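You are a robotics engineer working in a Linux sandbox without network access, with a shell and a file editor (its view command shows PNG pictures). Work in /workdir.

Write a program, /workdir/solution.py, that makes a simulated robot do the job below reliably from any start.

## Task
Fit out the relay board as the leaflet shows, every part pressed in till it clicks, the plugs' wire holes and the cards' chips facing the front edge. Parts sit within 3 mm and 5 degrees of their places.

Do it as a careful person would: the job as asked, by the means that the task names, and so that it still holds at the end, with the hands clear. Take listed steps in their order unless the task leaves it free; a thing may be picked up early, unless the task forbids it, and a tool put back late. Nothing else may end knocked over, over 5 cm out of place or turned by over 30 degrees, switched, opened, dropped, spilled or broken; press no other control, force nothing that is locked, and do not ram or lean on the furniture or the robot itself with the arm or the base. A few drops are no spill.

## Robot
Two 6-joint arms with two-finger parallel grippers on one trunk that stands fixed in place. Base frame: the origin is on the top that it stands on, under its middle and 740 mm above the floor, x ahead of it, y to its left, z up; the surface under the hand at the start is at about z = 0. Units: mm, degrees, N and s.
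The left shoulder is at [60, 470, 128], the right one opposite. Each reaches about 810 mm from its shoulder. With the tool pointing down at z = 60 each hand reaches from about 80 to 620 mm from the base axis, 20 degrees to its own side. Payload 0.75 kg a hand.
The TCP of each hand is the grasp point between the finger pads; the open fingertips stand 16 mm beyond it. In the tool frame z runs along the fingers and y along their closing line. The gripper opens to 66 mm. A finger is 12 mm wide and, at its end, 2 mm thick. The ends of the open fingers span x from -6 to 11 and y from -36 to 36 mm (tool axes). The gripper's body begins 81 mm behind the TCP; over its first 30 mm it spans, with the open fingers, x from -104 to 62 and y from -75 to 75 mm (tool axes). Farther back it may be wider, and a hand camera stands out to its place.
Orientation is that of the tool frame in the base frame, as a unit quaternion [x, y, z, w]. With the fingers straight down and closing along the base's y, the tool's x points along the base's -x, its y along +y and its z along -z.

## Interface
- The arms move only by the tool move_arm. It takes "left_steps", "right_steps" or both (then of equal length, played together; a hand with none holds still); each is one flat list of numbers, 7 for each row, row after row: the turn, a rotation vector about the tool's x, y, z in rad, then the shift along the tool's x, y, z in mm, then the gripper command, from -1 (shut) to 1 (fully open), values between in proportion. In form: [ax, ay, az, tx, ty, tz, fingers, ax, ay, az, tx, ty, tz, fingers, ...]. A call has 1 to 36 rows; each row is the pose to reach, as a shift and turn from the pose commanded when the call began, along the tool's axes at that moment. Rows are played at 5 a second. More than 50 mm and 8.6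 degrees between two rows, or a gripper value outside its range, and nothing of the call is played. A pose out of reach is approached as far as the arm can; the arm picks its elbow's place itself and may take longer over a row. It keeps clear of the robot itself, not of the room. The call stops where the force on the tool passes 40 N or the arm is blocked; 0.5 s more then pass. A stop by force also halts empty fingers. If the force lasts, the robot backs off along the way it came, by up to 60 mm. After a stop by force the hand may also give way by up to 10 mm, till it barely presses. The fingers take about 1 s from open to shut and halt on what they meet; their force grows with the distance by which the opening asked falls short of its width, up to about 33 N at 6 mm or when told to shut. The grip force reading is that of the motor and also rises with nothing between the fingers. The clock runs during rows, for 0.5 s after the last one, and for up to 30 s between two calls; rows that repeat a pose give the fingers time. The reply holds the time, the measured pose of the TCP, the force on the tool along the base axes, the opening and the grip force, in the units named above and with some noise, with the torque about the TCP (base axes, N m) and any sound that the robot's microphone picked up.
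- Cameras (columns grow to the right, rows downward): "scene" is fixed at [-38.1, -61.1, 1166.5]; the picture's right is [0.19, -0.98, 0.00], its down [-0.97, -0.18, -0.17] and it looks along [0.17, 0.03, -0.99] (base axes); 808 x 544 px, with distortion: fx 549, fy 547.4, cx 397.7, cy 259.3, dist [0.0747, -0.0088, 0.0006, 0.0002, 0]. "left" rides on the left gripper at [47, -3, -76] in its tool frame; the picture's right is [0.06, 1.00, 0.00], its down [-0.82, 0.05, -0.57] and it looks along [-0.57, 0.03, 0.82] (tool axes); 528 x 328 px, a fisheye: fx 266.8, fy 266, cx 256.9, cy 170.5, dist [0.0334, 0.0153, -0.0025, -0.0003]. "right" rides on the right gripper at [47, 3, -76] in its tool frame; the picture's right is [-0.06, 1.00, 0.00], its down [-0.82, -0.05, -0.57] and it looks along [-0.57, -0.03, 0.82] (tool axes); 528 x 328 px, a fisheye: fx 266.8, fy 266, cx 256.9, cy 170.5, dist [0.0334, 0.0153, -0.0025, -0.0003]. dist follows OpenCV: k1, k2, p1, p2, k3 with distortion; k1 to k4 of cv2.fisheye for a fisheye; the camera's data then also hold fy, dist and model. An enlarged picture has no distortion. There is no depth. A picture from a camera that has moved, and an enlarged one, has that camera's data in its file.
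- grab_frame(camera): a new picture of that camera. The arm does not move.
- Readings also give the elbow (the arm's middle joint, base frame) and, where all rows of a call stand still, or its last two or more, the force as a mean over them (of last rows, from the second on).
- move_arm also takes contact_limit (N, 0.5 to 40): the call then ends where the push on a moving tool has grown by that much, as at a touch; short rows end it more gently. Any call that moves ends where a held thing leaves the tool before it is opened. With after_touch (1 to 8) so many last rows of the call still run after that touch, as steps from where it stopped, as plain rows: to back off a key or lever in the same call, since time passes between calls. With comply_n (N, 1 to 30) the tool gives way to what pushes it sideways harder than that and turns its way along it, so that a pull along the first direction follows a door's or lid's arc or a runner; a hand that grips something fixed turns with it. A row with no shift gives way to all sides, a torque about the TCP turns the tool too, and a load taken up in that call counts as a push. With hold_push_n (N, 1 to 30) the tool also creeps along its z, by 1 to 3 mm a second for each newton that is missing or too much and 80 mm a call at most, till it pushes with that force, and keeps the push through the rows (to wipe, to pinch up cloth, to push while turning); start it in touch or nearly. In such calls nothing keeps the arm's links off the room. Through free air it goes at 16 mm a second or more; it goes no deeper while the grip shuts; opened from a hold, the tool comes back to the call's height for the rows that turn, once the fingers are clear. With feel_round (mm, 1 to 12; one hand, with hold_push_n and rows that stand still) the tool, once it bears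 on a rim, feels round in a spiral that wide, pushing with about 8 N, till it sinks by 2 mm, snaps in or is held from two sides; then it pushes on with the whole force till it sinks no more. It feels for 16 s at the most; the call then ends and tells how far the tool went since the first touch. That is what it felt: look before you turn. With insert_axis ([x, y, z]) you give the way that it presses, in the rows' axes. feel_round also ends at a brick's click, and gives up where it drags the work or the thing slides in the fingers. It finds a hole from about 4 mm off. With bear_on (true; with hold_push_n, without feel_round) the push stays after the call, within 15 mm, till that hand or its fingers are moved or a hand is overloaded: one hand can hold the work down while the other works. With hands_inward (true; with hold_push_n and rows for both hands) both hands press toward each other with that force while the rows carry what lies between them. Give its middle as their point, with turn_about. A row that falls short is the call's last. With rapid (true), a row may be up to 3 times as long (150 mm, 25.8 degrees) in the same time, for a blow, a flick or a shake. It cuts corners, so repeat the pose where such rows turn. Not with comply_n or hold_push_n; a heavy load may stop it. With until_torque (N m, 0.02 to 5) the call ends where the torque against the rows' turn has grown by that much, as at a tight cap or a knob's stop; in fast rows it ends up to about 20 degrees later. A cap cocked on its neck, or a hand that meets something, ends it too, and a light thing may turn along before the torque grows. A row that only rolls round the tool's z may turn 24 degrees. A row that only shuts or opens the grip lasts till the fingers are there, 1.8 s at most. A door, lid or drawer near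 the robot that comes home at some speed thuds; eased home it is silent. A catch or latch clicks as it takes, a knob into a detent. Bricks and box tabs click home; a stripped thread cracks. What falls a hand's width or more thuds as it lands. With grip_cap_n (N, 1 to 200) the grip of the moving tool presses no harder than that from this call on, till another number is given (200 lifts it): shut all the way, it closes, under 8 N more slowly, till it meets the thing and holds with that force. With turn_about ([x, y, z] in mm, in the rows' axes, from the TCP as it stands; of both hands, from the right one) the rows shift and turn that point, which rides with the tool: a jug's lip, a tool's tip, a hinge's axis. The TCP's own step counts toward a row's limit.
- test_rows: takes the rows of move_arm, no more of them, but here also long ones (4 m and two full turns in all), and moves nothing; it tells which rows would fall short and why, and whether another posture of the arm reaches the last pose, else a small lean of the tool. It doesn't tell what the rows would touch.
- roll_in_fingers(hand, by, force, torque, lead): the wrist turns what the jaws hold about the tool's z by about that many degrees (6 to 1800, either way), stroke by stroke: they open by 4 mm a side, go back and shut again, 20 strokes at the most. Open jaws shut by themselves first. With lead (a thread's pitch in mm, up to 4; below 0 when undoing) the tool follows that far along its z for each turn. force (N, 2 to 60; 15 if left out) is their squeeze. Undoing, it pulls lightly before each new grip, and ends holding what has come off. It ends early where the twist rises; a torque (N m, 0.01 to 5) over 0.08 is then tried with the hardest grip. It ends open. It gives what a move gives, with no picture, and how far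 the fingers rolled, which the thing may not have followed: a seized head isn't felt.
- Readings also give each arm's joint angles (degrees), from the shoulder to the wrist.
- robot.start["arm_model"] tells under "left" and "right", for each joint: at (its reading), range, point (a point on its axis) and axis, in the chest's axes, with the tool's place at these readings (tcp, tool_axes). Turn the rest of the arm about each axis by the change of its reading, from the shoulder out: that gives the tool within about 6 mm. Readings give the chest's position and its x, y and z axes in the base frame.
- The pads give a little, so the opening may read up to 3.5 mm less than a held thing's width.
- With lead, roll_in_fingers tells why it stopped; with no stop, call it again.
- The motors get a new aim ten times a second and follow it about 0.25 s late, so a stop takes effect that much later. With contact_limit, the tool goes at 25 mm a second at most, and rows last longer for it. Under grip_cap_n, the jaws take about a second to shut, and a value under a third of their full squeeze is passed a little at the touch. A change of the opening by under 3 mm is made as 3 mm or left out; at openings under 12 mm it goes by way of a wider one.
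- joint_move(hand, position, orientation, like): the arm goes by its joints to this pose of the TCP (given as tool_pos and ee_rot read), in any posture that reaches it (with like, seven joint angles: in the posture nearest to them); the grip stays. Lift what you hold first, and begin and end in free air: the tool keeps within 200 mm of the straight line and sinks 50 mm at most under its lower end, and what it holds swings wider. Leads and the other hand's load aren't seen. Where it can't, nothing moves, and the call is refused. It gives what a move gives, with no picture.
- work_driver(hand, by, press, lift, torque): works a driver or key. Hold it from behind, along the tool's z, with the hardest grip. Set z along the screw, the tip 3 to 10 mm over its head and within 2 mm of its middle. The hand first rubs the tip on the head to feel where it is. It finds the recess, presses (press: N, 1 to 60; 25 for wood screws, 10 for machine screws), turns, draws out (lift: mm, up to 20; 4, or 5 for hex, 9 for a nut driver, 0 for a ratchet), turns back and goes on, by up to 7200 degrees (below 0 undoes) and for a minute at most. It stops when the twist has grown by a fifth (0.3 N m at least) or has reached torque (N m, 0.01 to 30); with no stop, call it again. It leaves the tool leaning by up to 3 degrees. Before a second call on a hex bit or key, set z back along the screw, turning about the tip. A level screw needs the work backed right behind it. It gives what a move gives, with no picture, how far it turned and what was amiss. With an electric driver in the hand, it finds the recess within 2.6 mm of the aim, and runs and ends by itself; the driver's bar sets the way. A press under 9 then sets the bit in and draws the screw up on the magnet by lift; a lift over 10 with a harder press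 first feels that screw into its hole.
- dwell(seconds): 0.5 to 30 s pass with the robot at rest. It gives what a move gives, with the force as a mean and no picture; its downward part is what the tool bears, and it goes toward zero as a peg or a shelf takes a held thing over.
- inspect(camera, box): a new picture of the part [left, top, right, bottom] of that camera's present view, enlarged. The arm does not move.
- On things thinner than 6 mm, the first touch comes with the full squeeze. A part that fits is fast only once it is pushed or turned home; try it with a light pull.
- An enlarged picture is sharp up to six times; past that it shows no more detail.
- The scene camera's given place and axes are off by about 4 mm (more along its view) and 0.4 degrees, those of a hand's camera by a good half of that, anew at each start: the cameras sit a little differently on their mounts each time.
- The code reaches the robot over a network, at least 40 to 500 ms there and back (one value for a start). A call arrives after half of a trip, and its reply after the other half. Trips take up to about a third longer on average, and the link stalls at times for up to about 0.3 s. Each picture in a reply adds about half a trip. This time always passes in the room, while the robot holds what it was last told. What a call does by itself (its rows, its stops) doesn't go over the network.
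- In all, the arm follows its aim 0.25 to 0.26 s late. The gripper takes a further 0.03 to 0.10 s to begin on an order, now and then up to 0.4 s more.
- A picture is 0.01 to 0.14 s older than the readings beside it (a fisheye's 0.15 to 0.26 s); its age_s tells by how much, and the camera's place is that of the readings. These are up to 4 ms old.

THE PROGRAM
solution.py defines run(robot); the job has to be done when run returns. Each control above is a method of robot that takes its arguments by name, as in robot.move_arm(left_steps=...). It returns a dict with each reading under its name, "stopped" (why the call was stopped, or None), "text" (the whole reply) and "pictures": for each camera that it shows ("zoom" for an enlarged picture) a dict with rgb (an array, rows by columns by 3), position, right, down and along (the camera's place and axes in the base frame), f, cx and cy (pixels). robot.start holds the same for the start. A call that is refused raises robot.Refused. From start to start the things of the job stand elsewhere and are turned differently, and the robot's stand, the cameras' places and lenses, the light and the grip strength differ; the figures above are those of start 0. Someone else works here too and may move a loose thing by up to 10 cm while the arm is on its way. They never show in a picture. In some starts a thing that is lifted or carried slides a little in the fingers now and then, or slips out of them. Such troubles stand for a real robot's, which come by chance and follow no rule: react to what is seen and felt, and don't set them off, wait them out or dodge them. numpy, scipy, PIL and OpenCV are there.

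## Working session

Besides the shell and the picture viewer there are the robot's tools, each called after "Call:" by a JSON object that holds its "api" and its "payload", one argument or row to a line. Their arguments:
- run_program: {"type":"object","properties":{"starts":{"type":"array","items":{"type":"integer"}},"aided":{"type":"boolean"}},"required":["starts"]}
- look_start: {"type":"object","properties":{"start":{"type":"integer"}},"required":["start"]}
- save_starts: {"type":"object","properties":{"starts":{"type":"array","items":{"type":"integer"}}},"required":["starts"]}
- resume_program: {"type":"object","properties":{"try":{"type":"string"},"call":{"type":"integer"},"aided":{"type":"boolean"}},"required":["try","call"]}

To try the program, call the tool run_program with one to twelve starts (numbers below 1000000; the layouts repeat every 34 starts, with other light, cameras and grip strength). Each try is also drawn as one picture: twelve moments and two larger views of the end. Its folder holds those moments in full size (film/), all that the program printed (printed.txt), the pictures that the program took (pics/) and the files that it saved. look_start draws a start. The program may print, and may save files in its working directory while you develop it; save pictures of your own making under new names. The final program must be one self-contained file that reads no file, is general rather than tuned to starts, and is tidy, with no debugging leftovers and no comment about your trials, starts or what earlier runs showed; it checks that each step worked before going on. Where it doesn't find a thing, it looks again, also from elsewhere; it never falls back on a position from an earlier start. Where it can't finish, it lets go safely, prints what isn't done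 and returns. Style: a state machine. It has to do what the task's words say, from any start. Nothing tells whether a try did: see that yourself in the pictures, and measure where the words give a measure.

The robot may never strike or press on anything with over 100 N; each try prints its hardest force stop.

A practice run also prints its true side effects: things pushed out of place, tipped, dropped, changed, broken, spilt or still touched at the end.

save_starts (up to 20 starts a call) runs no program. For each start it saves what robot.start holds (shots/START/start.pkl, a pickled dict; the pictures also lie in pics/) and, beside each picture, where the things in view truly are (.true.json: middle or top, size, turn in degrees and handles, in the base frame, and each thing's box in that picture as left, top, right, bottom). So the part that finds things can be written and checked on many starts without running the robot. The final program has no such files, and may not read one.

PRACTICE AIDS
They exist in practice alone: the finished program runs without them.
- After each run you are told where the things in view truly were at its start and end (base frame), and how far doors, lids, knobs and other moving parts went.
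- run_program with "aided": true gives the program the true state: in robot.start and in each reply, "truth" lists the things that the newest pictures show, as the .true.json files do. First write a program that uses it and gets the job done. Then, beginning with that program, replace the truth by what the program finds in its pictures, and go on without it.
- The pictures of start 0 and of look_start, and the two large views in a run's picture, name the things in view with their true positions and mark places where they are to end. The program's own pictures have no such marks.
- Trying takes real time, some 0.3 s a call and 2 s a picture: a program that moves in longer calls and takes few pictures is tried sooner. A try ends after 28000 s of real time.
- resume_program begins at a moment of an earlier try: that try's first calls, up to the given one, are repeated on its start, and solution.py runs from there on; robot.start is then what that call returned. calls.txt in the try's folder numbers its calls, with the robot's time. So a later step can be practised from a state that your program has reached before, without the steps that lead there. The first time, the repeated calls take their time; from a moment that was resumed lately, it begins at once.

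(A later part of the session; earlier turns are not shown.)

```bash
cd /workdir; cat src/d_arm.py
```

```text
# ---------------------------------------------------------------- the arms

UPPER_ARM, FOREARM, HAND_LENGTH = (59.55, 0.0, 300.0), 300.0, 199.8
JOINT_RANGE = np.array([(-150, 150), (-100, 66), (14, 172), (-125, 125), (14, 121), (-170, 170)], float)
STIFFNESS = np.array([1.15, 5.0, 5.0, 1.2, 2.0, 0.3])  # N m for each degree that a joint is held off its command
FULL_OPENING = 66.0
FINGERTIP = np.array([3.0, 0.0, 16.1])
HAND_BODY = (box((-104, -35), 50, (-135, -81)), box((25, 60), 20, (-95, -68)),
             box(50, 150, (-110, -76)), box(84, 90, (-235, -105)))
ROBOT_BODY = [pillar(-10, 0, 28, 900), pillar(0, 0, 50, 55), pillar(0, 0, 34, 105)] + [
    corners for y in (470, -470) for corners in (pillar(60, y, 109, 13, 8), pillar(60, y, 74, 105), pillar(60, y, 55, 200),
                                                 box((-145, -20), (y - 53, y + 53), (0, 115)))]
BASE_PLATES = [pillar(60, y, 114, 13, 8) for y in (470, -470)]
ERROR_SPREAD = (1, 1, 1, 3, 3, 3) + (2, 2, 3, 0.3, 0.3, 0.3) + (1, 1, 3, 0.2, 0.2, 0.2)
TIP_SHAPE = np.array([(-1.6, -0.1, 16.1), (8.4, -0.1, 16.1), (-1.6, 2.2, 16.1), (8.4, 2.2, 16.1),
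                      (-7.8, 0.6, -13.9), (14.6, 0.6, -13.9), (-7.8, 14.2, -13.9), (14.6, 14.2, -13.9)])


def fingers(opening, margin=0.0, heights=(0, 30, 60, 85), across=(-1, 1), through=(0, 1)):
    """Points round each of the two fingers in the tool frame, margin wider than they are."""
    one = FINGERTIP + np.array([(a * (5.6 + 0.33 * h + margin), opening / 2 + b * (2.0 + 0.42 * h + margin), -h)
                                for h in heights for a in across for b in through])
    return [one, one * [1, -1, 1]]


class Stopped(Exception):
    """A move ended early or could not be made."""


class Arm:
    """One arm, steered by its joint readings.

    errors holds the joints' zero errors, the camera mount's and the shoulder's. Each joint rests short of
    its command by a sag and, against the way it last moved, by friction; both are learnt as it goes."""

    def __init__(self, robot, name):
        self.robot, self.name = robot, name
        self.side = 1 if name == "left" else -1
        self.shoulder = shift(60, 470 * self.side, 128)
        self.errors, self.unstand = np.zeros(len(ERROR_SPREAD)), np.eye(4)
        self.take(robot.start)
        self.mount = inverse(self.read_pose) @ given_pose(robot.start["pictures"][name])
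        self.lens = View(robot.start["pictures"][name], np.eye(4))
        self.command, self.aim, self.drag = self.read_pose, self.joints, np.zeros(6)
        self.lags = np.array([(0, 0.2), (-0.4, 0.7), (0, 0.33), (0, 0.28), (0, 0.25), (0, 0.2)])
        self.doubts = np.tile(np.diag([0.1, 0.01]), (6, 1, 1))
        self.opening, self.sounds, self.barred, self.anchored = FULL_OPENING, [], [], False

    def take(self, reply):
        self.reply = reply
        rotation = Rotation.from_quat(reply[self.name + "_ee_rot"]).as_matrix()
        self.read_pose = pose_of(reply[self.name + "_tool_pos"], rotation)
        self.joints = self.joints_for(self.read_pose)
        self.width = float(reply[self.name + "_width"])
        self.push = float(reply[self.name + "_contact_force"][2])

    def forward(self, q):
        return (self.shoulder @ turn_z(q[0]) @ turn_y(q[1]) @ shift(*UPPER_ARM) @ turn_y(q[2] - 90)
                @ shift(FOREARM) @ turn_x(q[3]) @ turn_y(q[4]) @ turn_x(q[5]) @ shift(HAND_LENGTH) @ turn_y(90))

    def joints_for(self, pose):
        x, y, z = pose[:3, 3] - HAND_LENGTH * pose[:3, 2] - self.shoulder[:3, 3]
        upper, crank = math.hypot(*UPPER_ARM), math.atan2(UPPER_ARM[0], UPPER_ARM[2])
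        cosine = (x * x + y * y + z * z - upper ** 2 - FOREARM ** 2) / (2 * upper * FOREARM)
        bend = math.acos(max(-1.0, min(1.0, cosine)))
        lean = math.atan2(math.hypot(x, y), z) - math.atan2(FOREARM * math.sin(bend), upper + FOREARM * math.cos(bend))
        waist, shoulder, elbow = np.degrees([math.atan2(y, x), lean - crank, bend + crank])
        w = turn_y(90 - shoulder - elbow) @ turn_z(-waist) @ pose @ turn_y(-90)
        wrist = math.atan2(w[1, 0], -w[2, 0]), math.acos(max(-1.0, min(1.0, w[0, 0]))), math.atan2(w[0, 1], w[0, 2])
        return np.r_[waist, shoulder, elbow, np.degrees(wrist)]

    def stand(self, errors):
        """What the shoulder's error does to a pose."""
        return self.shoulder @ nudge(errors[12:]) @ inverse(self.shoulder)

    def true_pose(self, q, errors=None):
        errors = self.errors if errors is None else errors
        return self.stand(errors) @ self.forward(q + errors[:6])

    def camera_pose(self, q, errors=None):
        errors = self.errors if errors is None else errors
        return self.true_pose(q, errors) @ self.mount @ nudge(errors[6:12])

    @property
    def pose(self):
        return self.true_pose(self.joints)

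    def solve(self, pose, spare=2.0):
        """The joint readings at which the tool truly has this pose, or None with less than spare to their ends."""
        q = self.joints_for(self.unstand @ pose) - self.errors[:6]
        return q if ((q > JOINT_RANGE[:, 0] + spare) & (q < JOINT_RANGE[:, 1] - spare)).all() else None

    def lag_factors(self):
        """What each joint's sag and friction count for at present; the shoulder's grow with its load."""
        factors = np.c_[np.ones(6), self.drag]
        factors[1] *= gap(self.forward(self.aim), self.shoulder) / 500
        return factors

    def learn(self):
        """Corrects the lags by where the arm has come to rest in free air."""
        for joint, factors in enumerate(self.lag_factors()):
            doubt = self.doubts[joint] + np.diag([0.003, 0.0005])
            gain = doubt @ factors / (factors @ doubt @ factors + 0.001 + 0.1 * (1 - abs(self.drag[joint])))
            self.lags[joint] += gain * np.clip(self.aim[joint] - self.joints[joint], -1, 1)
            self.doubts[joint] = doubt - np.outer(gain, factors @ doubt)
        self.lags = self.lags.clip((-2, 0.05), (2, 1.2))

    def command_for(self, q):
        return self.forward(q + (self.lags * self.lag_factors()).sum(1))

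    def rows(self, steps):
        """Steps as the robot takes them; a turn that grows past half a circle goes on growing."""
        steps = np.array(steps, float)
        for before, step in zip(steps, steps[1:]):
            if np.linalg.norm(step[3:] - before[3:]) > 180:
                step[3:] *= 1 - 360 / np.linalg.norm(step[3:])
        grip = 2 * self.opening / FULL_OPENING - 1
        return {self.name + "_steps": [float(v) for step in steps for v in (*np.radians(step[3:]), *step[:3], grip)]}

    def send(self, steps, **options):
        """One call of rows; gives why it stopped, after which the arm holds where it is."""
        self.take(self.robot.move_arm(**self.rows(steps), **options))
        self.sounds += re.findall("snap|pop", " ".join(re.findall("heard:.*", self.reply["text"])))
        if self.reply["stopped"]:
            self.lose_track()
        return self.reply["stopped"]

    @property
    def latched(self):
        return self.sounds[-1:] == ["snap"]

    def passes(self, path, onward):
        """Whether the robot lets the arm take this path and the short one after it."""
        picks = np.unique(np.linspace(0, len(path) - 1, 36 - len(onward)).round().astype(int))
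        steps = [step_of(inverse(self.command) @ self.forward(q)) for q in [path[i] for i in picks] + onward]
        try:
            reply = self.robot.test_rows(**self.rows(steps))
        except self.robot.Refused:
            return False
        note('test', len(path), reply['text'][-160:]) if 'short' in reply['text'] else 0  # note
        return "fall short" not in reply["text"]

    def play(self, path, opening=None):
        """Runs through joint readings, one row each."""
        self.opening = self.opening if opening is None else min(opening, FULL_OPENING)
        commands = []
        for q in path:
            self.drag = np.clip(self.drag + (q - self.aim) / 0.15, -1, 1)
            self.doubts[:, 0, 0] += 0.001 * np.abs(q - self.aim).max()
            self.aim = q
            last = commands[-1] if commands else self.command
            step = step_of(inverse(last) @ self.command_for(q))
            count = int(max(np.linalg.norm(step[:3]) / 49, np.linalg.norm(step[3:]) / 8.5)) + 1
            commands += [last @ nudge(step * (k + 1) / count) for k in range(count)]
        while commands:
            steps = (step_of(inverse(self.command) @ command) for command in commands[:36])
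            steps = list(itertools.takewhile(lambda step: np.linalg.norm(step[3:]) < 170, steps))
            if self.send(steps):
                raise Stopped(self.reply["stopped"])
            if "out of reach" in self.reply["text"]:
                self.lose_track()
                raise Stopped("the arm fell short")
            self.command, commands = commands[len(steps) - 1], commands[len(steps):]

    def lose_track(self):
        """Takes the command to be that which would hold the arm where it is."""
        self.aim, self.drag, self.anchored = self.joints, np.zeros(6), False
        self.command = self.command_for(self.joints)

    def relax(self):
        """Ends any push or pull, leaving the hand where it is."""
        self.aim, self.drag = self.joints, np.zeros(6)
        self.play([self.joints] * 2)

    def lean(self, pose, point, force):
        """Holds the tool at a pose while a point of it pushes straight down with this force."""
        q = self.solve(pose, -5)
        if q is None:
            raise Stopped("out of reach")
        heights = np.array([carry(self.forward(q + turn), point)[2] for turn in (np.zeros(6), *np.eye(6) * 0.01)])
        levers = (heights[0] - heights[1:]) / math.radians(0.01) / 1000
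        self.play([q + force * levers / STIFFNESS] * 4)

    def glide(self, path, opening=None):
        """Runs a path through free air, eases out at its end and lets the arm come to rest."""
        before, end = ([self.aim] + path)[-2:]
        self.play(path[:-1] + [end + share * (before - end) for share in (0.45, 0.17, 0.04, 0, 0, 0)], opening)
        if self.anchored:
            self.learn()

    def straight(self, poses, pace=40.0):
        """The path straight through these poses, at up to pace mm a row."""
        path = [self.aim]
        for pose in poses:
            end = self.solve(pose, 0)
            leg = None if end is None else self.line(path[-1], end, pace)
            if leg is None:
                raise Stopped("out of reach")
            path += leg
        return path[1:]

    def feel_in(self, width):
        """Feels round for the hole under what the hand holds; tells whether that came to an end."""
        down = [float(v) for v in -self.pose[2, :3]]
        if self.send(np.zeros((10, 6)), hold_push_n=11, feel_round=width, insert_axis=down):
            return True
        self.lose_track()
        return False

    def anchor(self):
        """Gives the arm its command outright, so that later steps start from a known one."""
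        command = self.command_for(self.aim)
        try:
            self.take(self.robot.joint_move(hand=self.name, position=command[:3, 3].tolist(),
                                            orientation=Rotation.from_matrix(command[:3, :3]).as_quat().tolist(),
                                            like=list(self.reply[self.name + "_joint angles"])))
            self.command, self.anchored = command, True
        except self.robot.Refused:
            pass

    def line(self, start, end, pace=40.0):
        """Joint readings along the straight way between two of them, or None if it leaves the arm's reach."""
        a, b = self.true_pose(start), self.true_pose(end)
        swing = np.linalg.norm(step_of(inverse(a) @ b)[3:])
        swing = max(swing, abs(end[5] - start[5] - end[0] + start[0]))
        count = int(max(np.linalg.norm(b[:3, 3] - a[:3, 3]) / pace, swing / 7.0)) + 1
        path = []
        for share in np.arange(1, count) / count:
            pose = self.true_pose(start + share * (end - start))
            pose[:3, 3] = a[:3, 3] + share * (b[:3, 3] - a[:3, 3])
            path.append(self.solve(pose, 1))
        if any(q is None for q in path):
            return None
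        path.append(end)
        return path if np.abs(np.diff([start] + path, axis=0)).max() < 30 else None

    def swing(self, start, end, pace=40.0):
        """Joint readings on the way between two of them with all joints turning evenly."""
        poses = [self.forward(q) for q in np.linspace(start, end, 5)]
        steps = np.array([step_of(inverse(a) @ b) for a, b in zip(poses, poses[1:])])
        rows = np.maximum(np.linalg.norm(steps[:, :3], axis=1) / pace, np.linalg.norm(steps[:, 3:], axis=1) / 7.0)
        return list(np.linspace(start, end, int(max(4 * rows.max(), np.abs(end - start).max() / 10)) + 2)[1:])

    def raised(self, q, height, reach=(0, 1000)):
        """The posture with the tool at least this high, drawn in or out as far as that needs."""
        pose = self.true_pose(q)
        outward = (pose - self.shoulder)[:2, 3]
        radius = np.linalg.norm(outward)
        wanted = float(np.clip(radius, *reach))
        if pose[2, 3] >= height and wanted == radius:
            return q
        for change in (0, -10, 10, -25, 25, -50, 50, -90):
            moved = outward * ((wanted + change) / radius - 1)
            found = self.solve(shift(*moved, max(height - pose[2, 3], 0)) @ pose)
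            if found is not None:
                return found
        return None

    def look_at(self, corners, border=6):
        """An enlarged picture of these points."""
        self.lens.pose = self.camera_pose(self.joints)
        pixels = self.lens.project(corners)
        return self.look((pixels.min(0) + pixels.max(0)) / 2, max(np.ptp(pixels, axis=0).max() / 2 + border, 44))

    def look(self, middle=None, half=None):
        """A picture of the hand camera at rest: all of it, or the square of this half size about a pixel."""
        for _ in range(3):
            if middle is None:
                picture = self.robot.grab_frame(camera=self.name)["pictures"][self.name]
            else:
                half = int(min(half, 163))
                u, v = np.clip(middle, half, (527 - half, 327 - half)).astype(int)
                square = [int(u - half), int(v - half), int(u + half), int(v + half)]
                picture = self.robot.inspect(camera=self.name, box=square)["pictures"]["zoom"]
            lens = given_pose(picture)
            before, self.joints = self.forward(self.joints), self.joints_for(lens @ inverse(self.mount))
            if np.linalg.norm((self.forward(self.joints) - before)[:3, 3]) < 0.6:
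                break
        tool = self.pose
        blinds = [carry(tool @ shift(z=1), finger) for finger in fingers(self.width - 1, 1.0)]
        view = View(picture, self.camera_pose(self.joints), blinds)
        view.joints, view.tool = self.joints, tool
        return view


def facing(point, yaw, tilt, back=0.0):
    """The tool pose that points at a place from back mm away; a tilt below zero lowers the camera's side."""
    return shift(*point) @ turn_z(yaw) @ turn_y(tilt) @ DOWN @ shift(z=-back)


def measure_fingertips(view, opening):
    """The edges of both fingertips, in the tool frame, or None where they do not fit."""
    one = TIP_SHAPE + [0, opening / 2, 0]
    tips = [Solid(one, BLACK), Solid(one * [1, -1, 1], BLACK)]
    view.blind[:] = 0

    def find(pose, reach):
        points, normals, colours = view.outline(tips, pose, 6)
        low = points[:, 2] > -8
        return view.seek(points[low], normals[low], pose, reach, colours[low])

    pose, fit = fit_edges(view, find, lambda x: view.tool @ shift(*x), (3, 3, 4), (24, 14, 8, 4, 3))
    note('tips', fit, step_of(inverse(view.tool) @ pose))
    return find(pose, 3) if fit > 0.6 else None


def calibrate(arms, board, sights):
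    """Fits the arms' errors and the board's pose to the pictures of the board and of the fingertips."""
    count = len(ERROR_SPREAD)

    def unpack(x):
        return (shift(x[0], x[1], BOARD_TOP) @ turn_z(x[2]),
                {arm: x[3 + i * count:3 + (i + 1) * count] for i, arm in enumerate(arms)})

    def misses(x):
        pose, errors = unpack(x)
        for arm, view, _, _ in sights:
            view.pose = arm.camera_pose(view.joints, errors[arm])
        return np.concatenate([edges.misses(view, arm.true_pose(view.joints, errors[arm]) if on_hand else pose)
                               for arm, view, edges, on_hand in sights])

    x = np.r_[board[:2, 3], heading(board[:, 0]), np.concatenate([arm.errors for arm in arms])]
    for noise in (10.0, 1.5):
        x = robust_fit(misses, (1e4, 1e4, 1e3) + ERROR_SPREAD * len(arms), noise, x, 2)
    board, errors = unpack(x)
    for arm in arms:
        arm.errors, arm.unstand = errors[arm], inverse(arm.stand(errors[arm]))
    return board, float(np.median(np.abs(misses(x))))
```

```bash
cd /workdir; cat src/e_parts.py
```

```text
# ---------------------------------------------------------------- the parts
# A part's frame lies in the middle of its foot, z toward its top, x toward its back, y along its width.

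PLAIN, DARK = 0, 1
HUES = {PINK: (-60, 14), RED: (14, 42), ORANGE: (42, 72), YELLOW: (72, 105), GREEN: (140, 215), BLUE: (215, 290)}
SHADE = {colour: index + 2 for index, colour in enumerate(HUES)}
SHADE.update({MINT: SHADE[GREEN], BLACK: DARK, SILVER: PLAIN})
UP, FRONT = np.array([0.0, 0, 1]), np.array([-1.0, 0, 0])


def shades(rgb, detail=1):
    """Sorts pixels into plain, dark and the six hues, with the table as the measure of light and cast.

    Paler spots up to detail pixels wide count as plain."""
    plain = (np.linalg.norm((tint(rgb) - tint(TABLE))[..., :3], axis=-1) < 0.2) & (rgb.min(-1) > 60)
    table = np.median(rgb[plain], axis=0) if plain.mean() > 0.05 else np.array(TABLE)
    red, green, blue = np.moveaxis(np.log(rgb * ((143, 141, 134) / table).astype(np.float32) + 12), -1, 0)
    a, b = (red - green) / math.sqrt(2), (red + green - 2 * blue) / math.sqrt(6)
    hue = (np.degrees(np.arctan2(b, a)) + 60) % 360 - 60
    result = ((red + green + blue) / 3 < math.log(56)).astype(np.uint8)
    chroma = np.hypot(a, b)
    vivid = chroma > np.maximum(0.65 * cv2.morphologyEx(chroma, cv2.MORPH_CLOSE, np.ones((detail, detail))), 0.19)
    for colour, (low, high) in HUES.items():
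        result[vivid & (hue >= low) & (hue < high)] = SHADE[colour]
    return result


@dataclass
class Decal:
    """A patch on a face in which the given share of pixels has not the body's colour."""
    corners: np.ndarray
    normal: np.ndarray
    share: float


def rim(corners, normal):
    """The four creases round a flat rectangle: two ends and the normal of its face each."""
    ring = np.unique(corners, axis=0)[[0, 1, 3, 2]]
    return [(a, b, normal) for a, b in zip(ring, np.roll(ring, -1, 0))]


def block(depth, width, height):
    """A box with a chamfer round its foot."""
    return np.vstack([box(depth - 2, width - 2, (0, 0))[::2], box(depth, width, (1, height))])


@dataclass(eq=False)
class Kind:
    """A sort of part; bite is how far the fingers reach down it, lean how far it tips over to lie.

    grips tells for each axis how unwelcome a grip along it is."""
    name: str
    solids: list
    bite: float
    decals: list = field(default_factory=list)
    creases: list = field(default_factory=list)
    keyed: bool = False
    lean: float = 90.0
    grips: tuple = (0.5, 0, 0.5)

    def __post_init__(self):
        self.corners = np.vstack([solid.corners for solid in self.solids])
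        self.size = np.ptp(self.corners, axis=0)
        self.middle = UP * self.size[2] / 2
        self.shade = SHADE[self.solids[0].colour]
        self.body = np.vstack([solid.corners for solid in self.solids if solid.corners[:, 2].max() > self.middle[2]])
        turns = [np.eye(4), turn_y(self.lean), turn_y(-self.lean)]
        if self.lean == 90:
            turns = turns[:2] + [turn_x(90), turn_x(180), turns[2], turn_x(-90)]
        self.rests = [self.grounded(turn @ shift(*-self.middle)) for turn in turns]
        self.distinct_rests = self.rests if self.keyed else self.rests[:4]

    def grounded(self, pose):
        return shift(z=-carry(pose, self.corners)[:, 2].min()) @ pose

    def edges(self, view, pose, reach):
        if self.shade == PLAIN:
            return view.seek(*view.along(self.creases, pose)[:2], pose, reach)
        return view.find_edges(self.solids, pose, reach)


def relay(name, colour):
    return Kind(name, [Solid(block(21.5, 28.1, 34.1), colour)], 17, [Decal(box(13, 21, (34, 34)), UP, 0.35)])


def fuse(name, colour):
    solids = [Solid(block(13.1, 16.1, 25.4), colour), Solid(box(10.8, 13.8, (25.4, 26.6)), colour)]
    return Kind(name, solids, 13, [Decal(box(6, 10.5, (26.6, 26.6)), UP, 0.85)])


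def plug(name, ways):
    width, places = 7.62 * ways, (np.arange(ways) - (ways - 1) / 2) * 7.62
    disc = np.array([(2.5 * math.cos(a), 2.5 * math.sin(a), 25) for a in np.radians(np.arange(0, 360, 30))])
    screws = [Decal(disc + [1.9, y, 0], UP, 0.9) for y in places]
    holes = [Decal(box((-9, -9), 5.2, (11.2, 19)) + [0, y, 0], FRONT, 0.9) for y in places]
    solids = [Solid(box(17.7, width - 0.3, (9.5, 25)), MINT), Solid(block(12.1, width + 0.1, 9.5), MINT)]
    return Kind(name, solids, 12, screws + holes, keyed=True)


def card(name, colour, plug_width):
    solids = [Solid(box(1.55, 47.8, (11.1, 46)), colour), Solid(block(12, plug_width, 11.1), BLACK)]
    chips = [Decal(box((-1, -1), ys, zs), FRONT, share) for ys, zs, share in (
        ((-4, 21), (14, 42), 0.25), ((-20, -7), (26.3, 40.3), 0.92), ((-19, -7.7), (14.5, 20), 0.9))]
    return Kind(name, solids, 20, chips, keyed=True, lean=96.3, grips=(None, 0, 15))


def heat_sink():
    """Its slot runs right through and widens to a funnel at the foot."""
    fins = [box(24, 1.3, (0, 34)) + [0, y, 0] for y in np.linspace(-14.35, 14.35, 7)]
    solids = [Solid(corners, BLACK) for corners in [box(11.6, 22.6, (0, 34)), box(2, 28, (0, 34))] + fins]
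    creases = [crease for fin in fins for side in (-1, 1)
               for crease in rim(fin[fin[:, 0] == 12 * side], -side * FRONT)[::2]]
    mouths = rim(box(5.5, 16.8, (34, 34)), UP) + rim(box(8, 19.2, (0, 0)), -UP)
    return Kind("heat sink", solids, 18, creases=creases + mouths * 2)


def converter():
    body = box(25.4, 50.8, (0, 19))
    creases = rim(box(17, 36, (19, 19)), UP) + rim(body[body[:, 2] > 0], UP)
    for axis, side in itertools.product((0, 1), (-1, 1)):
        creases += rim(body[body[:, axis] * side > 0], np.eye(3)[axis] * side)
    return Kind("converter", [Solid(body, SILVER)], 8.5, creases=creases)


KINDS = {kind.name: kind for kind in (
    heat_sink(), converter(), relay("orange relay", ORANGE), relay("blue relay", BLUE),
    card("control card", GREEN, 42), card("network card", BLUE, 32),
    fuse("pink fuse", PINK), fuse("green fuse", GREEN), fuse("red fuse", RED), fuse("yellow fuse", YELLOW),
    plug("two-way plug", 2), plug("three-way plug", 3), plug("four-way plug", 4), plug("five-way plug", 5))}
LETTERING = (11.8, 28.3)


@dataclass(eq=False)
class Part:
    """A part and its pose; score, cover and fit tell how well a picture bears that out."""
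    kind: Kind
    pose: np.ndarray
    score: float = 0.0
    cover: float = 0.0
    fit: float = 0.0
    rating: float = 0.0
    fresh: bool = False
    doubted: bool = False
    roomy: bool = False

    @property
    def corners(self):
        return carry(self.pose, self.kind.corners)

    @property
    def middle(self):
        return carry(self.pose, self.kind.middle)

    @property
    def upright(self):
        return self.pose[2, 2] > 0.95

    def turned(self, angle):
        return Part(self.kind, shift(*self.middle) @ turn_z(angle) @ shift(*-self.middle) @ self.pose)

    def like(self, other):
        """Whether both are the same part, lying the same way."""
        agree = np.diag(self.pose[:3, :3].T @ other.pose[:3, :3])
        return self.kind is other.kind and agree[2] > 0.9 and (agree[1] if self.kind.keyed else abs(agree[1])) > 0.9


def lettering(rgb, scale, depth=0.5):
    """Where a picture with this many pixels to a millimetre shows fine dark print."""
    level = np.log(cv2.GaussianBlur(rgb.max(-1), (0, 0), 0.15 * scale).astype(np.float32) + 12)
    size = int(3 * scale) | 1
    return cv2.morphologyEx(level, cv2.MORPH_BLACKHAT, np.ones((size, size), np.uint8)) > depth


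def patches(mask, join):
    """The pixels of each patch of a mask; those less than join pixels apart count as one."""
    count, index = cv2.connectedComponents(cv2.dilate(mask.astype(np.uint8), np.ones((join, join), np.uint8)))
    pixels, owners = np.argwhere(mask), index[mask > 0]
    return [pixels[owners == i] for i in range(1, count)]


class Reader:
    """Tells which part a close picture shows near a place, and how it lies."""
    COARSE = 3
    RAYS = np.array([(math.cos(a), math.sin(a)) for a in np.radians(np.arange(0, 360, 10))])
    SPINS = np.array([turn_z(yaw) for yaw in range(0, 360, 4)])

    def __init__(self, view, place):
        self.view, self.place = view, place
        self.scale = view.scale(place)
        self.clear = view.blind[1::self.COARSE, 1::self.COARSE] == 0
        coarse = cv2.resize(view.rgb, self.clear.shape[::-1], interpolation=cv2.INTER_AREA)
        self.shades = shades(coarse, int(7 * self.scale / self.COARSE) | 1)
        plate = np.zeros_like(view.blind)
        for corners in BASE_PLATES:
            if np.linalg.norm(corners - place, axis=1).min() < 100:
                view.paint(plate, corners, 1)
        self.clear &= (self.shades != DARK) | (plate[1::self.COARSE, 1::self.COARSE] == 0)

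    def blobs(self):
        """The shade and the pixels of each patch of colour, nearest to the place first."""
        aim, scale = self.view.project(self.place), self.scale / self.COARSE
        found = []
        for shade in np.unique(self.shades[self.shades > PLAIN]):
            mask = ((self.shades == shade) & self.clear).astype(np.uint8)
            mask = cv2.morphologyEx(mask, cv2.MORPH_OPEN, np.ones((2, 2), np.uint8), anchor=(0, 0))
            found += [(shade, (pixels[:, ::-1] + 1.5) * self.COARSE - 0.5) for pixels in patches(mask, 5)
                      if len(pixels) > 25 * scale ** 2]
        return sorted(found, key=lambda blob: np.linalg.norm(blob[1] - aim, axis=1).min())

    def guesses(self, kind, shade, pixels):
        """Ways for a part to lie so that its solids of this shade fill the hull of these pixels."""
        corners = np.vstack([solid.corners for solid in kind.solids if SHADE[solid.colour] == shade])
        reach = (pixels @ self.RAYS.T).max(0)
        for rest in kind.distinct_rests:
            points = np.einsum("nij,kj->nki", self.SPINS[:, :3, :3], carry(rest, corners))
            level = points[0, :, 2].mean()
            wanted = self.view.on_level(reach @ self.RAYS / 18, level)
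            places = np.tile(wanted * [1, 1, 0], (len(points), 1))
            for _ in range(3):
                model = (self.view.project(points + places[:, None]) @ self.RAYS.T).max(1)
                places += wanted - self.view.on_level(model @ self.RAYS / 18, level)
            miss = np.abs(model - reach).mean(1) / self.scale
            for i in np.flatnonzero((miss <= np.roll(miss, 1)) & (miss < np.roll(miss, -1))):
                yield miss[i], Part(kind, shift(*places[i]) @ self.SPINS[i] @ rest)

    def converters(self):
        """A converter under each patch of print that has the size of its lettering."""
        kind = KINDS["converter"]
        for pixels in patches(lettering(self.view.rgb, self.scale) & (self.view.blind == 0), int(4 * self.scale)):
            points = self.view.on_level(pixels[:, ::-1], kind.size[2])[:, :2].astype(np.float32)
            (x, y), size, yaw = cv2.minAreaRect(points)
            if np.abs(np.sort(size) - LETTERING).max() < 2.0:
                yield Part(kind, shift(x, y) @ turn_z(yaw + 90 * (size[0] > size[1])))

    def settle(self, part, reaches=(2.0, 0.8, 0.4)):
        """Shifts and turns the part on the table till its edges fit; reaches are in mm."""
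        middle, start = part.middle, part.pose
        part.pose, part.fit = fit_edges(
            self.view, lambda pose, reach: part.kind.edges(self.view, pose, reach),
            lambda x: shift(*(middle + [x[0], x[1], 0])) @ turn_z(x[2]) @ shift(*-middle) @ start,
            (6, 6, 12), [max(int(r * self.scale), 3) for r in reaches])

    def contrasts(self, creases, pose, span=0.5):
        """The step of brightness across each of the creases in sight."""
        points, normals, indices = self.view.along(creases, pose)
        if not len(points):
            return np.zeros(0)
        offsets = np.array([-span, span]) * self.scale
        level = np.log(self.view.across(self.view.project(carry(pose, points)), normals, offsets).mean(2) + 8)
        return np.array([abs(np.median(np.diff(level[indices == i]))) for i in np.unique(indices)])

    def weigh(self, part):
        """Scores the part by the area of the picture that speaks for it, less what speaks against it."""
        view, kind = self.view, part.kind
        creases = np.minimum(self.contrasts(kind.creases, part.pose) / 0.25, 1)
        if kind.shade == PLAIN:
            part.cover, part.score = 1.0, 1000 + 50 * creases.sum()
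            return
        owners = view.owners(kind.solids, part.pose)
        foreign = np.full(owners.shape, 0.04, np.float32)
        eye = carry(inverse(part.pose), view.pose[:3, 3])
        for decal in kind.decals:
            if (eye - decal.corners[0]) @ decal.normal > 0:
                view.paint(foreign, carry(part.pose, decal.corners), decal.share)
        owners, foreign = (a[1::self.COARSE, 1::self.COARSE] for a in (owners, foreign))
        inside = (owners >= 0) & self.clear
        seen, foreign = self.shades[inside], foreign[inside]
        matches = seen == np.array([SHADE[solid.colour] for solid in kind.solids])[owners[inside]]
        odds = np.where(matches, (1 - foreign) / 0.04, foreign / np.where(seen == DARK, 0.08, 0.9))
        part.score = np.log(odds).sum() * (self.COARSE / self.scale) ** 2 / 3.2
        part.score += 15 * (creases - 0.4).sum() + 60 * part.fit
        part.cover = matches[foreign < 0.1].sum() / max((foreign < 0.1).sum(), 1)

    def read(self, kinds, seeds=()):
        """All likely readings of the picture, the best first."""
        guesses = list(self.converters()) if KINDS["converter"] in kinds else []
        for shade, pixels in self.blobs()[:2]:
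            found = [guess for kind in kinds if shade in [SHADE[solid.colour] for solid in kind.solids]
                     for guess in self.guesses(kind, shade, pixels)]
            guesses += [part for miss, part in sorted(found, key=lambda guess: guess[0])[:16] if miss < 4]
        guesses = [part for part in guesses if np.linalg.norm((part.middle - self.place)[:2]) < 25]
        for part in guesses:
            self.weigh(part)
        guesses = sorted(guesses, key=lambda part: -part.score)[:8] + [Part(part.kind, part.pose) for part in seeds]
        for part in guesses:
            self.settle(part)
            self.weigh(part)
        return sorted((part for part in guesses if part.fit > 0.2), key=lambda part: -part.score)


def rate(readings):
    """How far the best of these readings can be trusted: 1 or more is sure."""
    if not readings:
        return 0.0
    best = readings[0]
    margin = best.score - next((other.score for other in readings if not other.like(best)), 0)
    quality = min(best.fit / 0.6, (best.cover - 0.5) / 0.25, 1)
    return max(quality, 0) * min(0.5 + margin / 56, 1)


def squeezed(kind, hold):
    """A hold once the pads have squared and centred the part."""
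    axis = np.abs(hold[:3, 1]).argmax()
    wanted = np.eye(3)[axis] * np.sign(hold[axis, 1])
    result = nudge(np.r_[0, 0, 0, np.degrees(np.cross(hold[:3, 1], wanted))])
    result = shift(*kind.middle) @ result @ shift(*-kind.middle) @ hold
    result[axis, 3] = kind.middle[axis]
    return result


def measure_hold(view, kind, hold):
    """The hold that a picture of the part in the fingers shows, and the share of its edges that fit.

    The hold may be as it was thought to be, a little off, or the part may have slid along the fingers."""
    pads = shift(*FINGERTIP * [1, 1, 0.6])
    scale = view.scale(view.tool[:3, 3])

    def attempt(slide, reaches):
        return fit_edges(view, lambda pose, reach: kind.edges(view, pose, reach),
                         lambda x: view.tool @ pads @ shift(z=slide) @ nudge(x) @ inverse(hold @ pads),
                         (1.5, 0.4, 0.7, 0.5, 3, 0.7), [max(int(reach * scale), 3) for reach in reaches])

    pose, fit = attempt(0, (0.5, 0.3))
    bar = fit + 0.12
    for slide in (0, 3, 6, 9, -3, -7):
        if bar < 1:
            other, other_fit = attempt(slide, (2.0, 1.0, 0.5, 0.3))
            if other_fit > bar:
                pose, fit, bar = other, other_fit, other_fit + 0.08
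    return inverse(pose) @ view.tool, fit
```

```bash
cd /workdir; cat src/f_room.py src/g_plan.py
```

```text
# ---------------------------------------------------------------- what stands in the way

LEAFLET_WIDTH, LEAFLET_LENGTH = 424.0, 325.0
TALLEST_PART = 46.0


def leaflet_points(pose, us, ws):
    """Points of the leaning sheet, u to the left along its foot and w up its slope."""
    u, w = np.meshgrid(us, ws)
    return carry(pose, np.dstack([w * 0.5, u, w * 0.866]))


def find_leaflet(view):
    """The pose of the leaflet's foot, found by its two rows of green pictures, and how well they match."""
    us, ws = np.arange(-440.0, 441, 5), np.arange(0.0, 235, 5)
    u, w = np.meshgrid(us[abs(us) <= 230], ws)
    model = np.zeros(u.shape, np.float32)
    for row, inks in ((68, (0.5, 0.5, 0.8, 1.0)), (196, (1.0, 0.6, 0.6, 0.7))):
        for column, ink in zip((154, 52, -50, -152), inks):
            model[(abs(u - column) < 36) & (abs(w - row) < 20)] = ink
    model = cv2.GaussianBlur(model, (0, 0), 1.0)
    best = (None, -1.0)
    for x, yaw in itertools.product(range(370, 620, 7), range(-15, 16, 3)):
        points = leaflet_points(shift(x) @ turn_z(yaw), us, ws)
        features = tint(view.resample(points))
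        green = features[..., 1] - features[..., 0]
        green = (green - np.median(green)).clip(0, 0.15) * view.shows(points)
        scores = cv2.matchTemplate(green, model, cv2.TM_CCOEFF_NORMED)[0]
        if scores.max() > best[1]:
            best = (shift(x) @ turn_z(yaw) @ shift(y=us[scores.argmax()] + 230), scores.max())
    return best


def surface_points(corners, spacing):
    """Points all over the box round these corners."""
    low, high = corners.min(0), corners.max(0)
    axes = [np.linspace(a, b, int((b - a) / spacing) + 2) for a, b in zip(low, high)]
    points = np.array(list(itertools.product(*axes)))
    return points[((points == low) | (points == high)).any(1)]


BODY_POINTS = np.vstack([surface_points(corners, 14) for corners in HAND_BODY[:3]] + [surface_points(HAND_BODY[3], 28)])


@functools.lru_cache(None)
def finger_points(opening, margin):
    return np.vstack(fingers(opening, margin, (0, 5, 10, 16, 23, 31, 40, 50, 61, 72, 84), (-1, -0.35, 0.35, 1), (0, 0.5, 1)))


class Room:
    """A map of the height of everything on the table."""
    CELL, XS, YS = 2.0, (-200, 800), (-850, 850)

    def __init__(self, heights=None):
        self.heights = np.zeros((500, 850), np.float32) if heights is None else heights.copy()
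        self.widened = {}

    def cells(self, points):
        return (points[..., :2] - (self.XS[0], self.YS[0])) / self.CELL

    def add(self, corners):
        """Stands a prism on the table, as wide and as high as these corners."""
        ring = cv2.convexHull(np.rint(self.cells(corners)[:, ::-1] * 8).astype(np.int32))
        mask = cv2.fillConvexPoly(np.zeros(self.heights.shape, np.uint8), ring, 1, shift=3) > 0
        self.heights[mask] = np.maximum(self.heights[mask], corners[:, 2].max())
        self.widened = {}

    def at(self, chart, points):
        rows, columns = np.moveaxis(np.rint(self.cells(points)).astype(int), -1, 0)
        return chart[rows.clip(0, 499), columns.clip(0, 849)]

    def over(self, points, radius=0):
        """How far the lowest of the points lies above all that stands within a radius of it."""
        if radius not in self.widened:
            size = 2 * int(radius / self.CELL) + 1
            self.widened[radius] = cv2.dilate(self.heights, cv2.getStructuringElement(cv2.MORPH_ELLIPSE, (size, size)))
        return (points[..., 2] - self.at(self.widened[radius], points)).min()

    def free(self, tool, points, side=14, below=10):
        """Whether the hand's body and these points of the hand have that much air at this pose."""
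        return all(self.over(carry(tool, some), side) >= below for some in (points, BODY_POINTS))

    def grip_gap(self, tool, span):
        """How far each finger may stand off a part this wide as the hand goes in or out, or None."""
        poses = (tool, tool @ shift(z=-20), tool @ shift(z=-45), shift(z=20) @ tool)
        for gap, margin in ((6.0, 2.5), (4.0, 1.5), (2.5, 0.5)):
            points = finger_points(round(min(span + 2 * gap, FULL_OPENING)), margin)
            if all(self.over(carry(pose, points)) > -2 for pose in poses):
                return gap if all(self.over(carry(pose, BODY_POINTS), 8) >= 5 for pose in poses) else None
        return None

    def routes(self, arm, start, goal, points):
        """Clear ways between two postures: first the straight and low ones, then ways round."""
        ends = [arm.true_pose(q) for q in (start, goal)]

        def clear(pose):
            return (self.free(pose, points) or any(near(pose, end) for end in ends)
                    or min(gap(pose, end) for end in ends) < 60 and self.free(pose, points, 6, 5))

        def leg(join, a, b):
            fine = [] if a is b else join(a, b, 20)
            if not fine:
                return fine
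            coarse_first = fine[len(fine) // 2::4] + fine
            return join(a, b) if all(clear(arm.true_pose(q)) for q in coarse_first) else None

        levels = []
        for height in (0, 110, 140, 190, 250, 310):
            a, b = arm.raised(start, height), arm.raised(goal, height)
            if a is None or b is None or levels and a is levels[-1][1] and b is levels[-1][2]:
                continue
            up, down = leg(arm.line, start, a), leg(arm.line, b, goal)
            if up is not None and down is not None:
                levels.append((up, a, b, down))
                for join in (arm.line, arm.swing):
                    across = leg(join, a, b)
                    if across is not None:
                        yield up + across + down or [goal]
        rng = np.random.default_rng(0)
        for attempt in range(150 * bool(levels)):
            up, a, b, down = levels[attempt % len(levels)]
            via = a + (b - a) * rng.uniform(0.2, 0.8) + rng.normal(0, (12, 15, 15, 15, 15, 25)) * (0.5 + attempt / 100)
            via = via.clip(JOINT_RANGE[:, 0] + 5, JOINT_RANGE[:, 1] - 5)
            if arm.true_pose(via)[2, 2] < -0.5 and self.free(arm.true_pose(via), points):
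                out = leg(arm.swing, a, via)
                back = out and leg(arm.swing, via, b)
                if back:
                    yield up + out + back + down


def near(pose, end):
    """Whether a pose is that of a route's end, or no more than a rise from it."""
    return gap(pose, end) < 12 and pose[2, 3] > end[2, 3] - 1 and np.abs(pose - end)[:3, :3].max() < 0.06


def labels(rgb):
    """Where a map of the table shows a small patch that is lighter than its ground and has print on it."""
    level = np.log(cv2.GaussianBlur(rgb[..., 2], (0, 0), 0.6).astype(np.float32) + 12)
    paper = cv2.morphologyEx(level, cv2.MORPH_CLOSE, np.ones((5, 5), np.uint8))
    light = cv2.morphologyEx(paper, cv2.MORPH_TOPHAT, cv2.getStructuringElement(cv2.MORPH_ELLIPSE, (25, 25)))
    return cv2.blur(paper - level, (7, 7)) * (np.minimum(light, 0.2) + 0.03) > 0.005


class Survey:
    """The spots where a wide picture of the table shows that parts may lie."""
    CELL = 1.5

    def __init__(self, view, hidden):
        for corners in hidden:
            view.paint(view.blind, corners, 1)
        self.eye = view.pose[:3, 3]
        (x, y), radius = self.eye[:2].clip((0, -660), (640, 660)), 1.4 * self.eye[2]
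        grid = level_grid((max(x - radius, -40), min(x + radius, 680)), (max(y - radius, -700), min(y + radius, 700)),
                          11.0, self.CELL)
        shown = view.shows(grid) & (np.hypot(grid[..., 0] - x, grid[..., 1] - y) < radius)
        rgb = view.resample(grid) * shown[..., None]
        shade_of = shades(rgb)
        self.spots = []
        for shade in set(SHADE.values()):
            if shade == PLAIN:
                mask = labels(rgb) & (cv2.dilate(shade_of, np.ones((9, 9))) == PLAIN)
            else:
                mask = (shade_of == shade) & shown
            for cells in patches(mask, 3):
                area, length = len(cells) * self.CELL ** 2, np.ptp(cells, axis=0).max() * self.CELL
                if {DARK: 300, PLAIN: 120}.get(shade, 70) < area < 4000 and length < 95:
                    self.spots.append((shade, grid[tuple(cells.T)].mean(0, float), self.eye))
# ---------------------------------------------------------------- planning

STAND_OFF, LIFT = 76.0, 62.0
STEEPEST = math.cos(math.radians(58))
SMALL_TILTS, LARGE_TILTS = (0, -8, 8, -16, 16, -24, 24), (-55, -51, -42, -33, 31, 36, 39)


@dataclass
class Move:
    """Which arm takes a part, by which hold (the tool's pose in the part's frame), and where it puts it.

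    With a twist the hand meets the part askew by that angle, and the pads turn it as they shut."""
    arm: Arm
    hold: np.ndarray
    span: float
    cost: float
    target: np.ndarray = None
    inserts: bool = False
    twist: float = 0.0
    misses: int = 0

    def take(self, part):
        """The tool's pose as it grips the part."""
        return part.turned(self.twist).pose @ self.hold

    @property
    def breadth(self):
        """How much room the part needs between the open fingers."""
        twist = math.radians(self.twist)
        return self.span / math.cos(twist) + 20 * abs(math.tan(twist))


def holds(part, tilts):
    """The holds on a resting part: closing along each of its level axes, tilted about that axis."""
    kind, body = part.kind, carry(part.pose, part.kind.body)
    lying_card = kind.lean != 90 and not part.upright
    centre = carry(part.pose, UP * 18) if lying_card else (body.min(0) + body.max(0)) / 2
    if not lying_card:
        centre[:2] = carry(part.pose, (kind.body.min(0) + kind.body.max(0)) / 2)[:2]
    top = centre[2] + 1 if lying_card else body[:, 2].max()
    for axis, span in enumerate(np.ptp(kind.body, axis=0)):
        if abs(part.pose[2, axis]) > 0.15 or kind.grips[axis] is None:
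            continue
        if axis == 2:
            centre[:2], span = part.middle[:2], kind.size[2]
        for turn, tilt in itertools.product((-90, 90), tilts):
            slant = math.radians(tilt)
            tip = max(top - kind.bite, 0.3 if lying_card else 2.0) + 5.6 * abs(math.sin(slant))
            middle = (top + tip) / 2
            tool = facing((*centre[:2], middle), heading(part.pose[:, axis]) + turn, tilt, (tip - middle) / math.cos(slant))
            yield inverse(part.pose) @ tool @ shift(*-FINGERTIP), span, abs(tilt) / 12 + kind.grips[axis]


def suits(hold, rest):
    """Whether a part in this hold can be put on a bare table in this rest."""
    tool = rest @ hold
    return tool[2, 2] < -STEEPEST and abs(tool[2, 1]) < 0.12 and carry(tool, BODY_POINTS)[:, 2].min() > 8


class Planner:
    """Finds the next move that brings a part nearer to its socket."""

    def __init__(self, arms, room, part, seat, rng):
        self.arms, self.room, self.part, self.rng = arms, room, part, rng
        kind = part.kind
        self.fits = []
        for hold, span, cost in holds(Part(kind, kind.rests[0]), SMALL_TILTS):
            cost += 8 * (kind.shade == DARK and abs(hold[0, 1]) > 0.5)
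            for arm, target in itertools.product(arms, [seat] + [seat @ turn_z(180)] * (not kind.keyed)):
                effort = self.effort(arm, target @ hold, span)
                if effort is not None:
                    self.fits.append(Move(arm, hold, span, cost + 2 * effort, target, True))
        self.fits.sort(key=lambda move: move.cost)

    def effort(self, arm, tool, span):
        """How awkward it is to grip or let go at this pose, or None where it cannot be done."""
        q = arm.solve(tool, 5)
        if q is None or any(np.abs(q - barred).max() < 4 for barred in arm.barred):
            return None
        finger_gap = self.room.grip_gap(tool, span)
        if finger_gap is None:
            return None
        for away, opening in ((shift(z=LIFT) @ tool, round(span)), (tool @ shift(z=-STAND_OFF), FULL_OPENING)):
            if (arm.solve(away, 4) is None or self.room.over(carry(away, finger_points(opening, 2.5))) < 3
                    or self.room.over(carry(away, BODY_POINTS), 8) < 5):
                return None
        cramped = np.maximum(20 - np.minimum(q - JOINT_RANGE[:, 0], JOINT_RANGE[:, 1] - q), 0).sum() / 15
        close = np.clip(18 - self.room.over(carry(tool, BODY_POINTS), 16), 0, 20) / 4
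        return cramped + close + max(50 - q[2], 0) / 10 + (6 - finger_gap) * 1.5

    def insertion(self, part):
        """The best move from this pose straight into the socket, or None."""
        best = None
        for move in self.fits if part.upright else ():
            if best is not None and move.cost >= best.cost:
                break
            effort = self.effort(move.arm, part.pose @ move.hold, move.span)
            if effort is not None and (best is None or move.cost + effort < best.cost):
                best = replace(move, cost=move.cost + effort)
        return best

    def pickups(self, part, tilts, twists=(0,)):
        for twist, arm in itertools.product(twists, self.arms):
            for hold, span, cost in holds(part, tilts):
                move = Move(arm, hold, span, cost + abs(twist) / 5, twist=twist)
                effort = self.effort(arm, move.take(part), move.breadth) if move.breadth < FULL_OPENING - 6 else None
                if effort is not None:
                    yield replace(move, cost=move.cost + effort)

    def righting(self, part):
        """A hold by which a lying part could be stood up from this pose, or None."""
        steep = [move for move in self.pickups(part, LARGE_TILTS) if suits(move.hold, part.kind.rests[0])]
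        return min(steep, key=lambda move: move.cost, default=None)

    def spots(self, arm, onward):
        """Free places that the arm can reach, and one of the onward arms too; the handiest first."""
        grid = level_grid((60, 440), (-480, 481), 0, 20).reshape(-1, 3).astype(float)
        space = self.room.CELL * cv2.distanceTransform((self.room.heights == 0).astype(np.uint8), cv2.DIST_L2, 3)
        space = self.room.at(space, grid)
        reaches = [np.min([np.linalg.norm((grid - a.shoulder[:3, 3])[:, :2], axis=1) for a in arms], 0)
                   for arms in ([arm], onward)]
        cost = (np.maximum(75 - space, 0) / 20 + np.linalg.norm(grid - self.part.middle, axis=1) / 250
                + sum(np.maximum(abs(reach - 350) - 110, 0) / 50 for reach in reaches) + self.rng.random(len(grid)))
        usable = (space > np.linalg.norm(self.part.kind.size[:2]) / 2 + 8) & (np.max(reaches, 0) < 690)
        return grid[usable][np.argsort(cost[usable])][:70]

    def staging(self, pickups, rests, onward, then):
        """The best of the pickups that sets the part down in one of these rests where then finds a next move."""
        found = []
        for arm in self.arms:
            ways = [(move, rest) for move in pickups for rest in rests if move.arm is arm and suits(move.hold, rest)]
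            ways = sorted(ways, key=lambda way: way[0].cost)[:10]
            for rank, spot in enumerate(self.spots(arm, onward) if ways else ()):
                if len(found) >= 12:
                    break
                for yaw, (move, rest) in itertools.product(np.arange(0, 360, 30) + 30 * self.rng.random(), ways):
                    target = shift(*spot) @ turn_z(yaw) @ rest
                    effort = self.effort(arm, target @ move.hold, move.span)
                    following = None if effort is None else then(Part(self.part.kind, target))
                    if following is not None:
                        found.append(replace(move, cost=move.cost + effort + following.cost + rank / 20, target=target))
        return min(found, key=lambda move: move.cost, default=None)

    def plain_pickup(self, part):
        return min(self.pickups(part, (0,)), key=lambda move: move.cost, default=None)

    def carry_on(self, pickups=None):
        """The best move that puts the part down again, by one of these ways of picking it up or by any."""
        for twists in ((0,), (-12, 12, -24, 24, -35, 35)):
            pickups = pickups or list(self.pickups(self.part, SMALL_TILTS + LARGE_TILTS, twists))
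        rests = self.part.kind.rests
        inserters = [arm for arm in self.arms if any(move.arm is arm for move in self.fits)] or self.arms
        return (self.staging(pickups, rests[:1], inserters, self.insertion)
                or (None if self.part.upright else self.staging(pickups, rests[:1], self.arms, self.plain_pickup)
                    or self.staging(pickups, rests[1:], self.arms, self.righting))
                or self.staging(pickups, rests, self.arms, self.plain_pickup))

    def next_move(self):
        return self.insertion(self.part) or self.carry_on()
```

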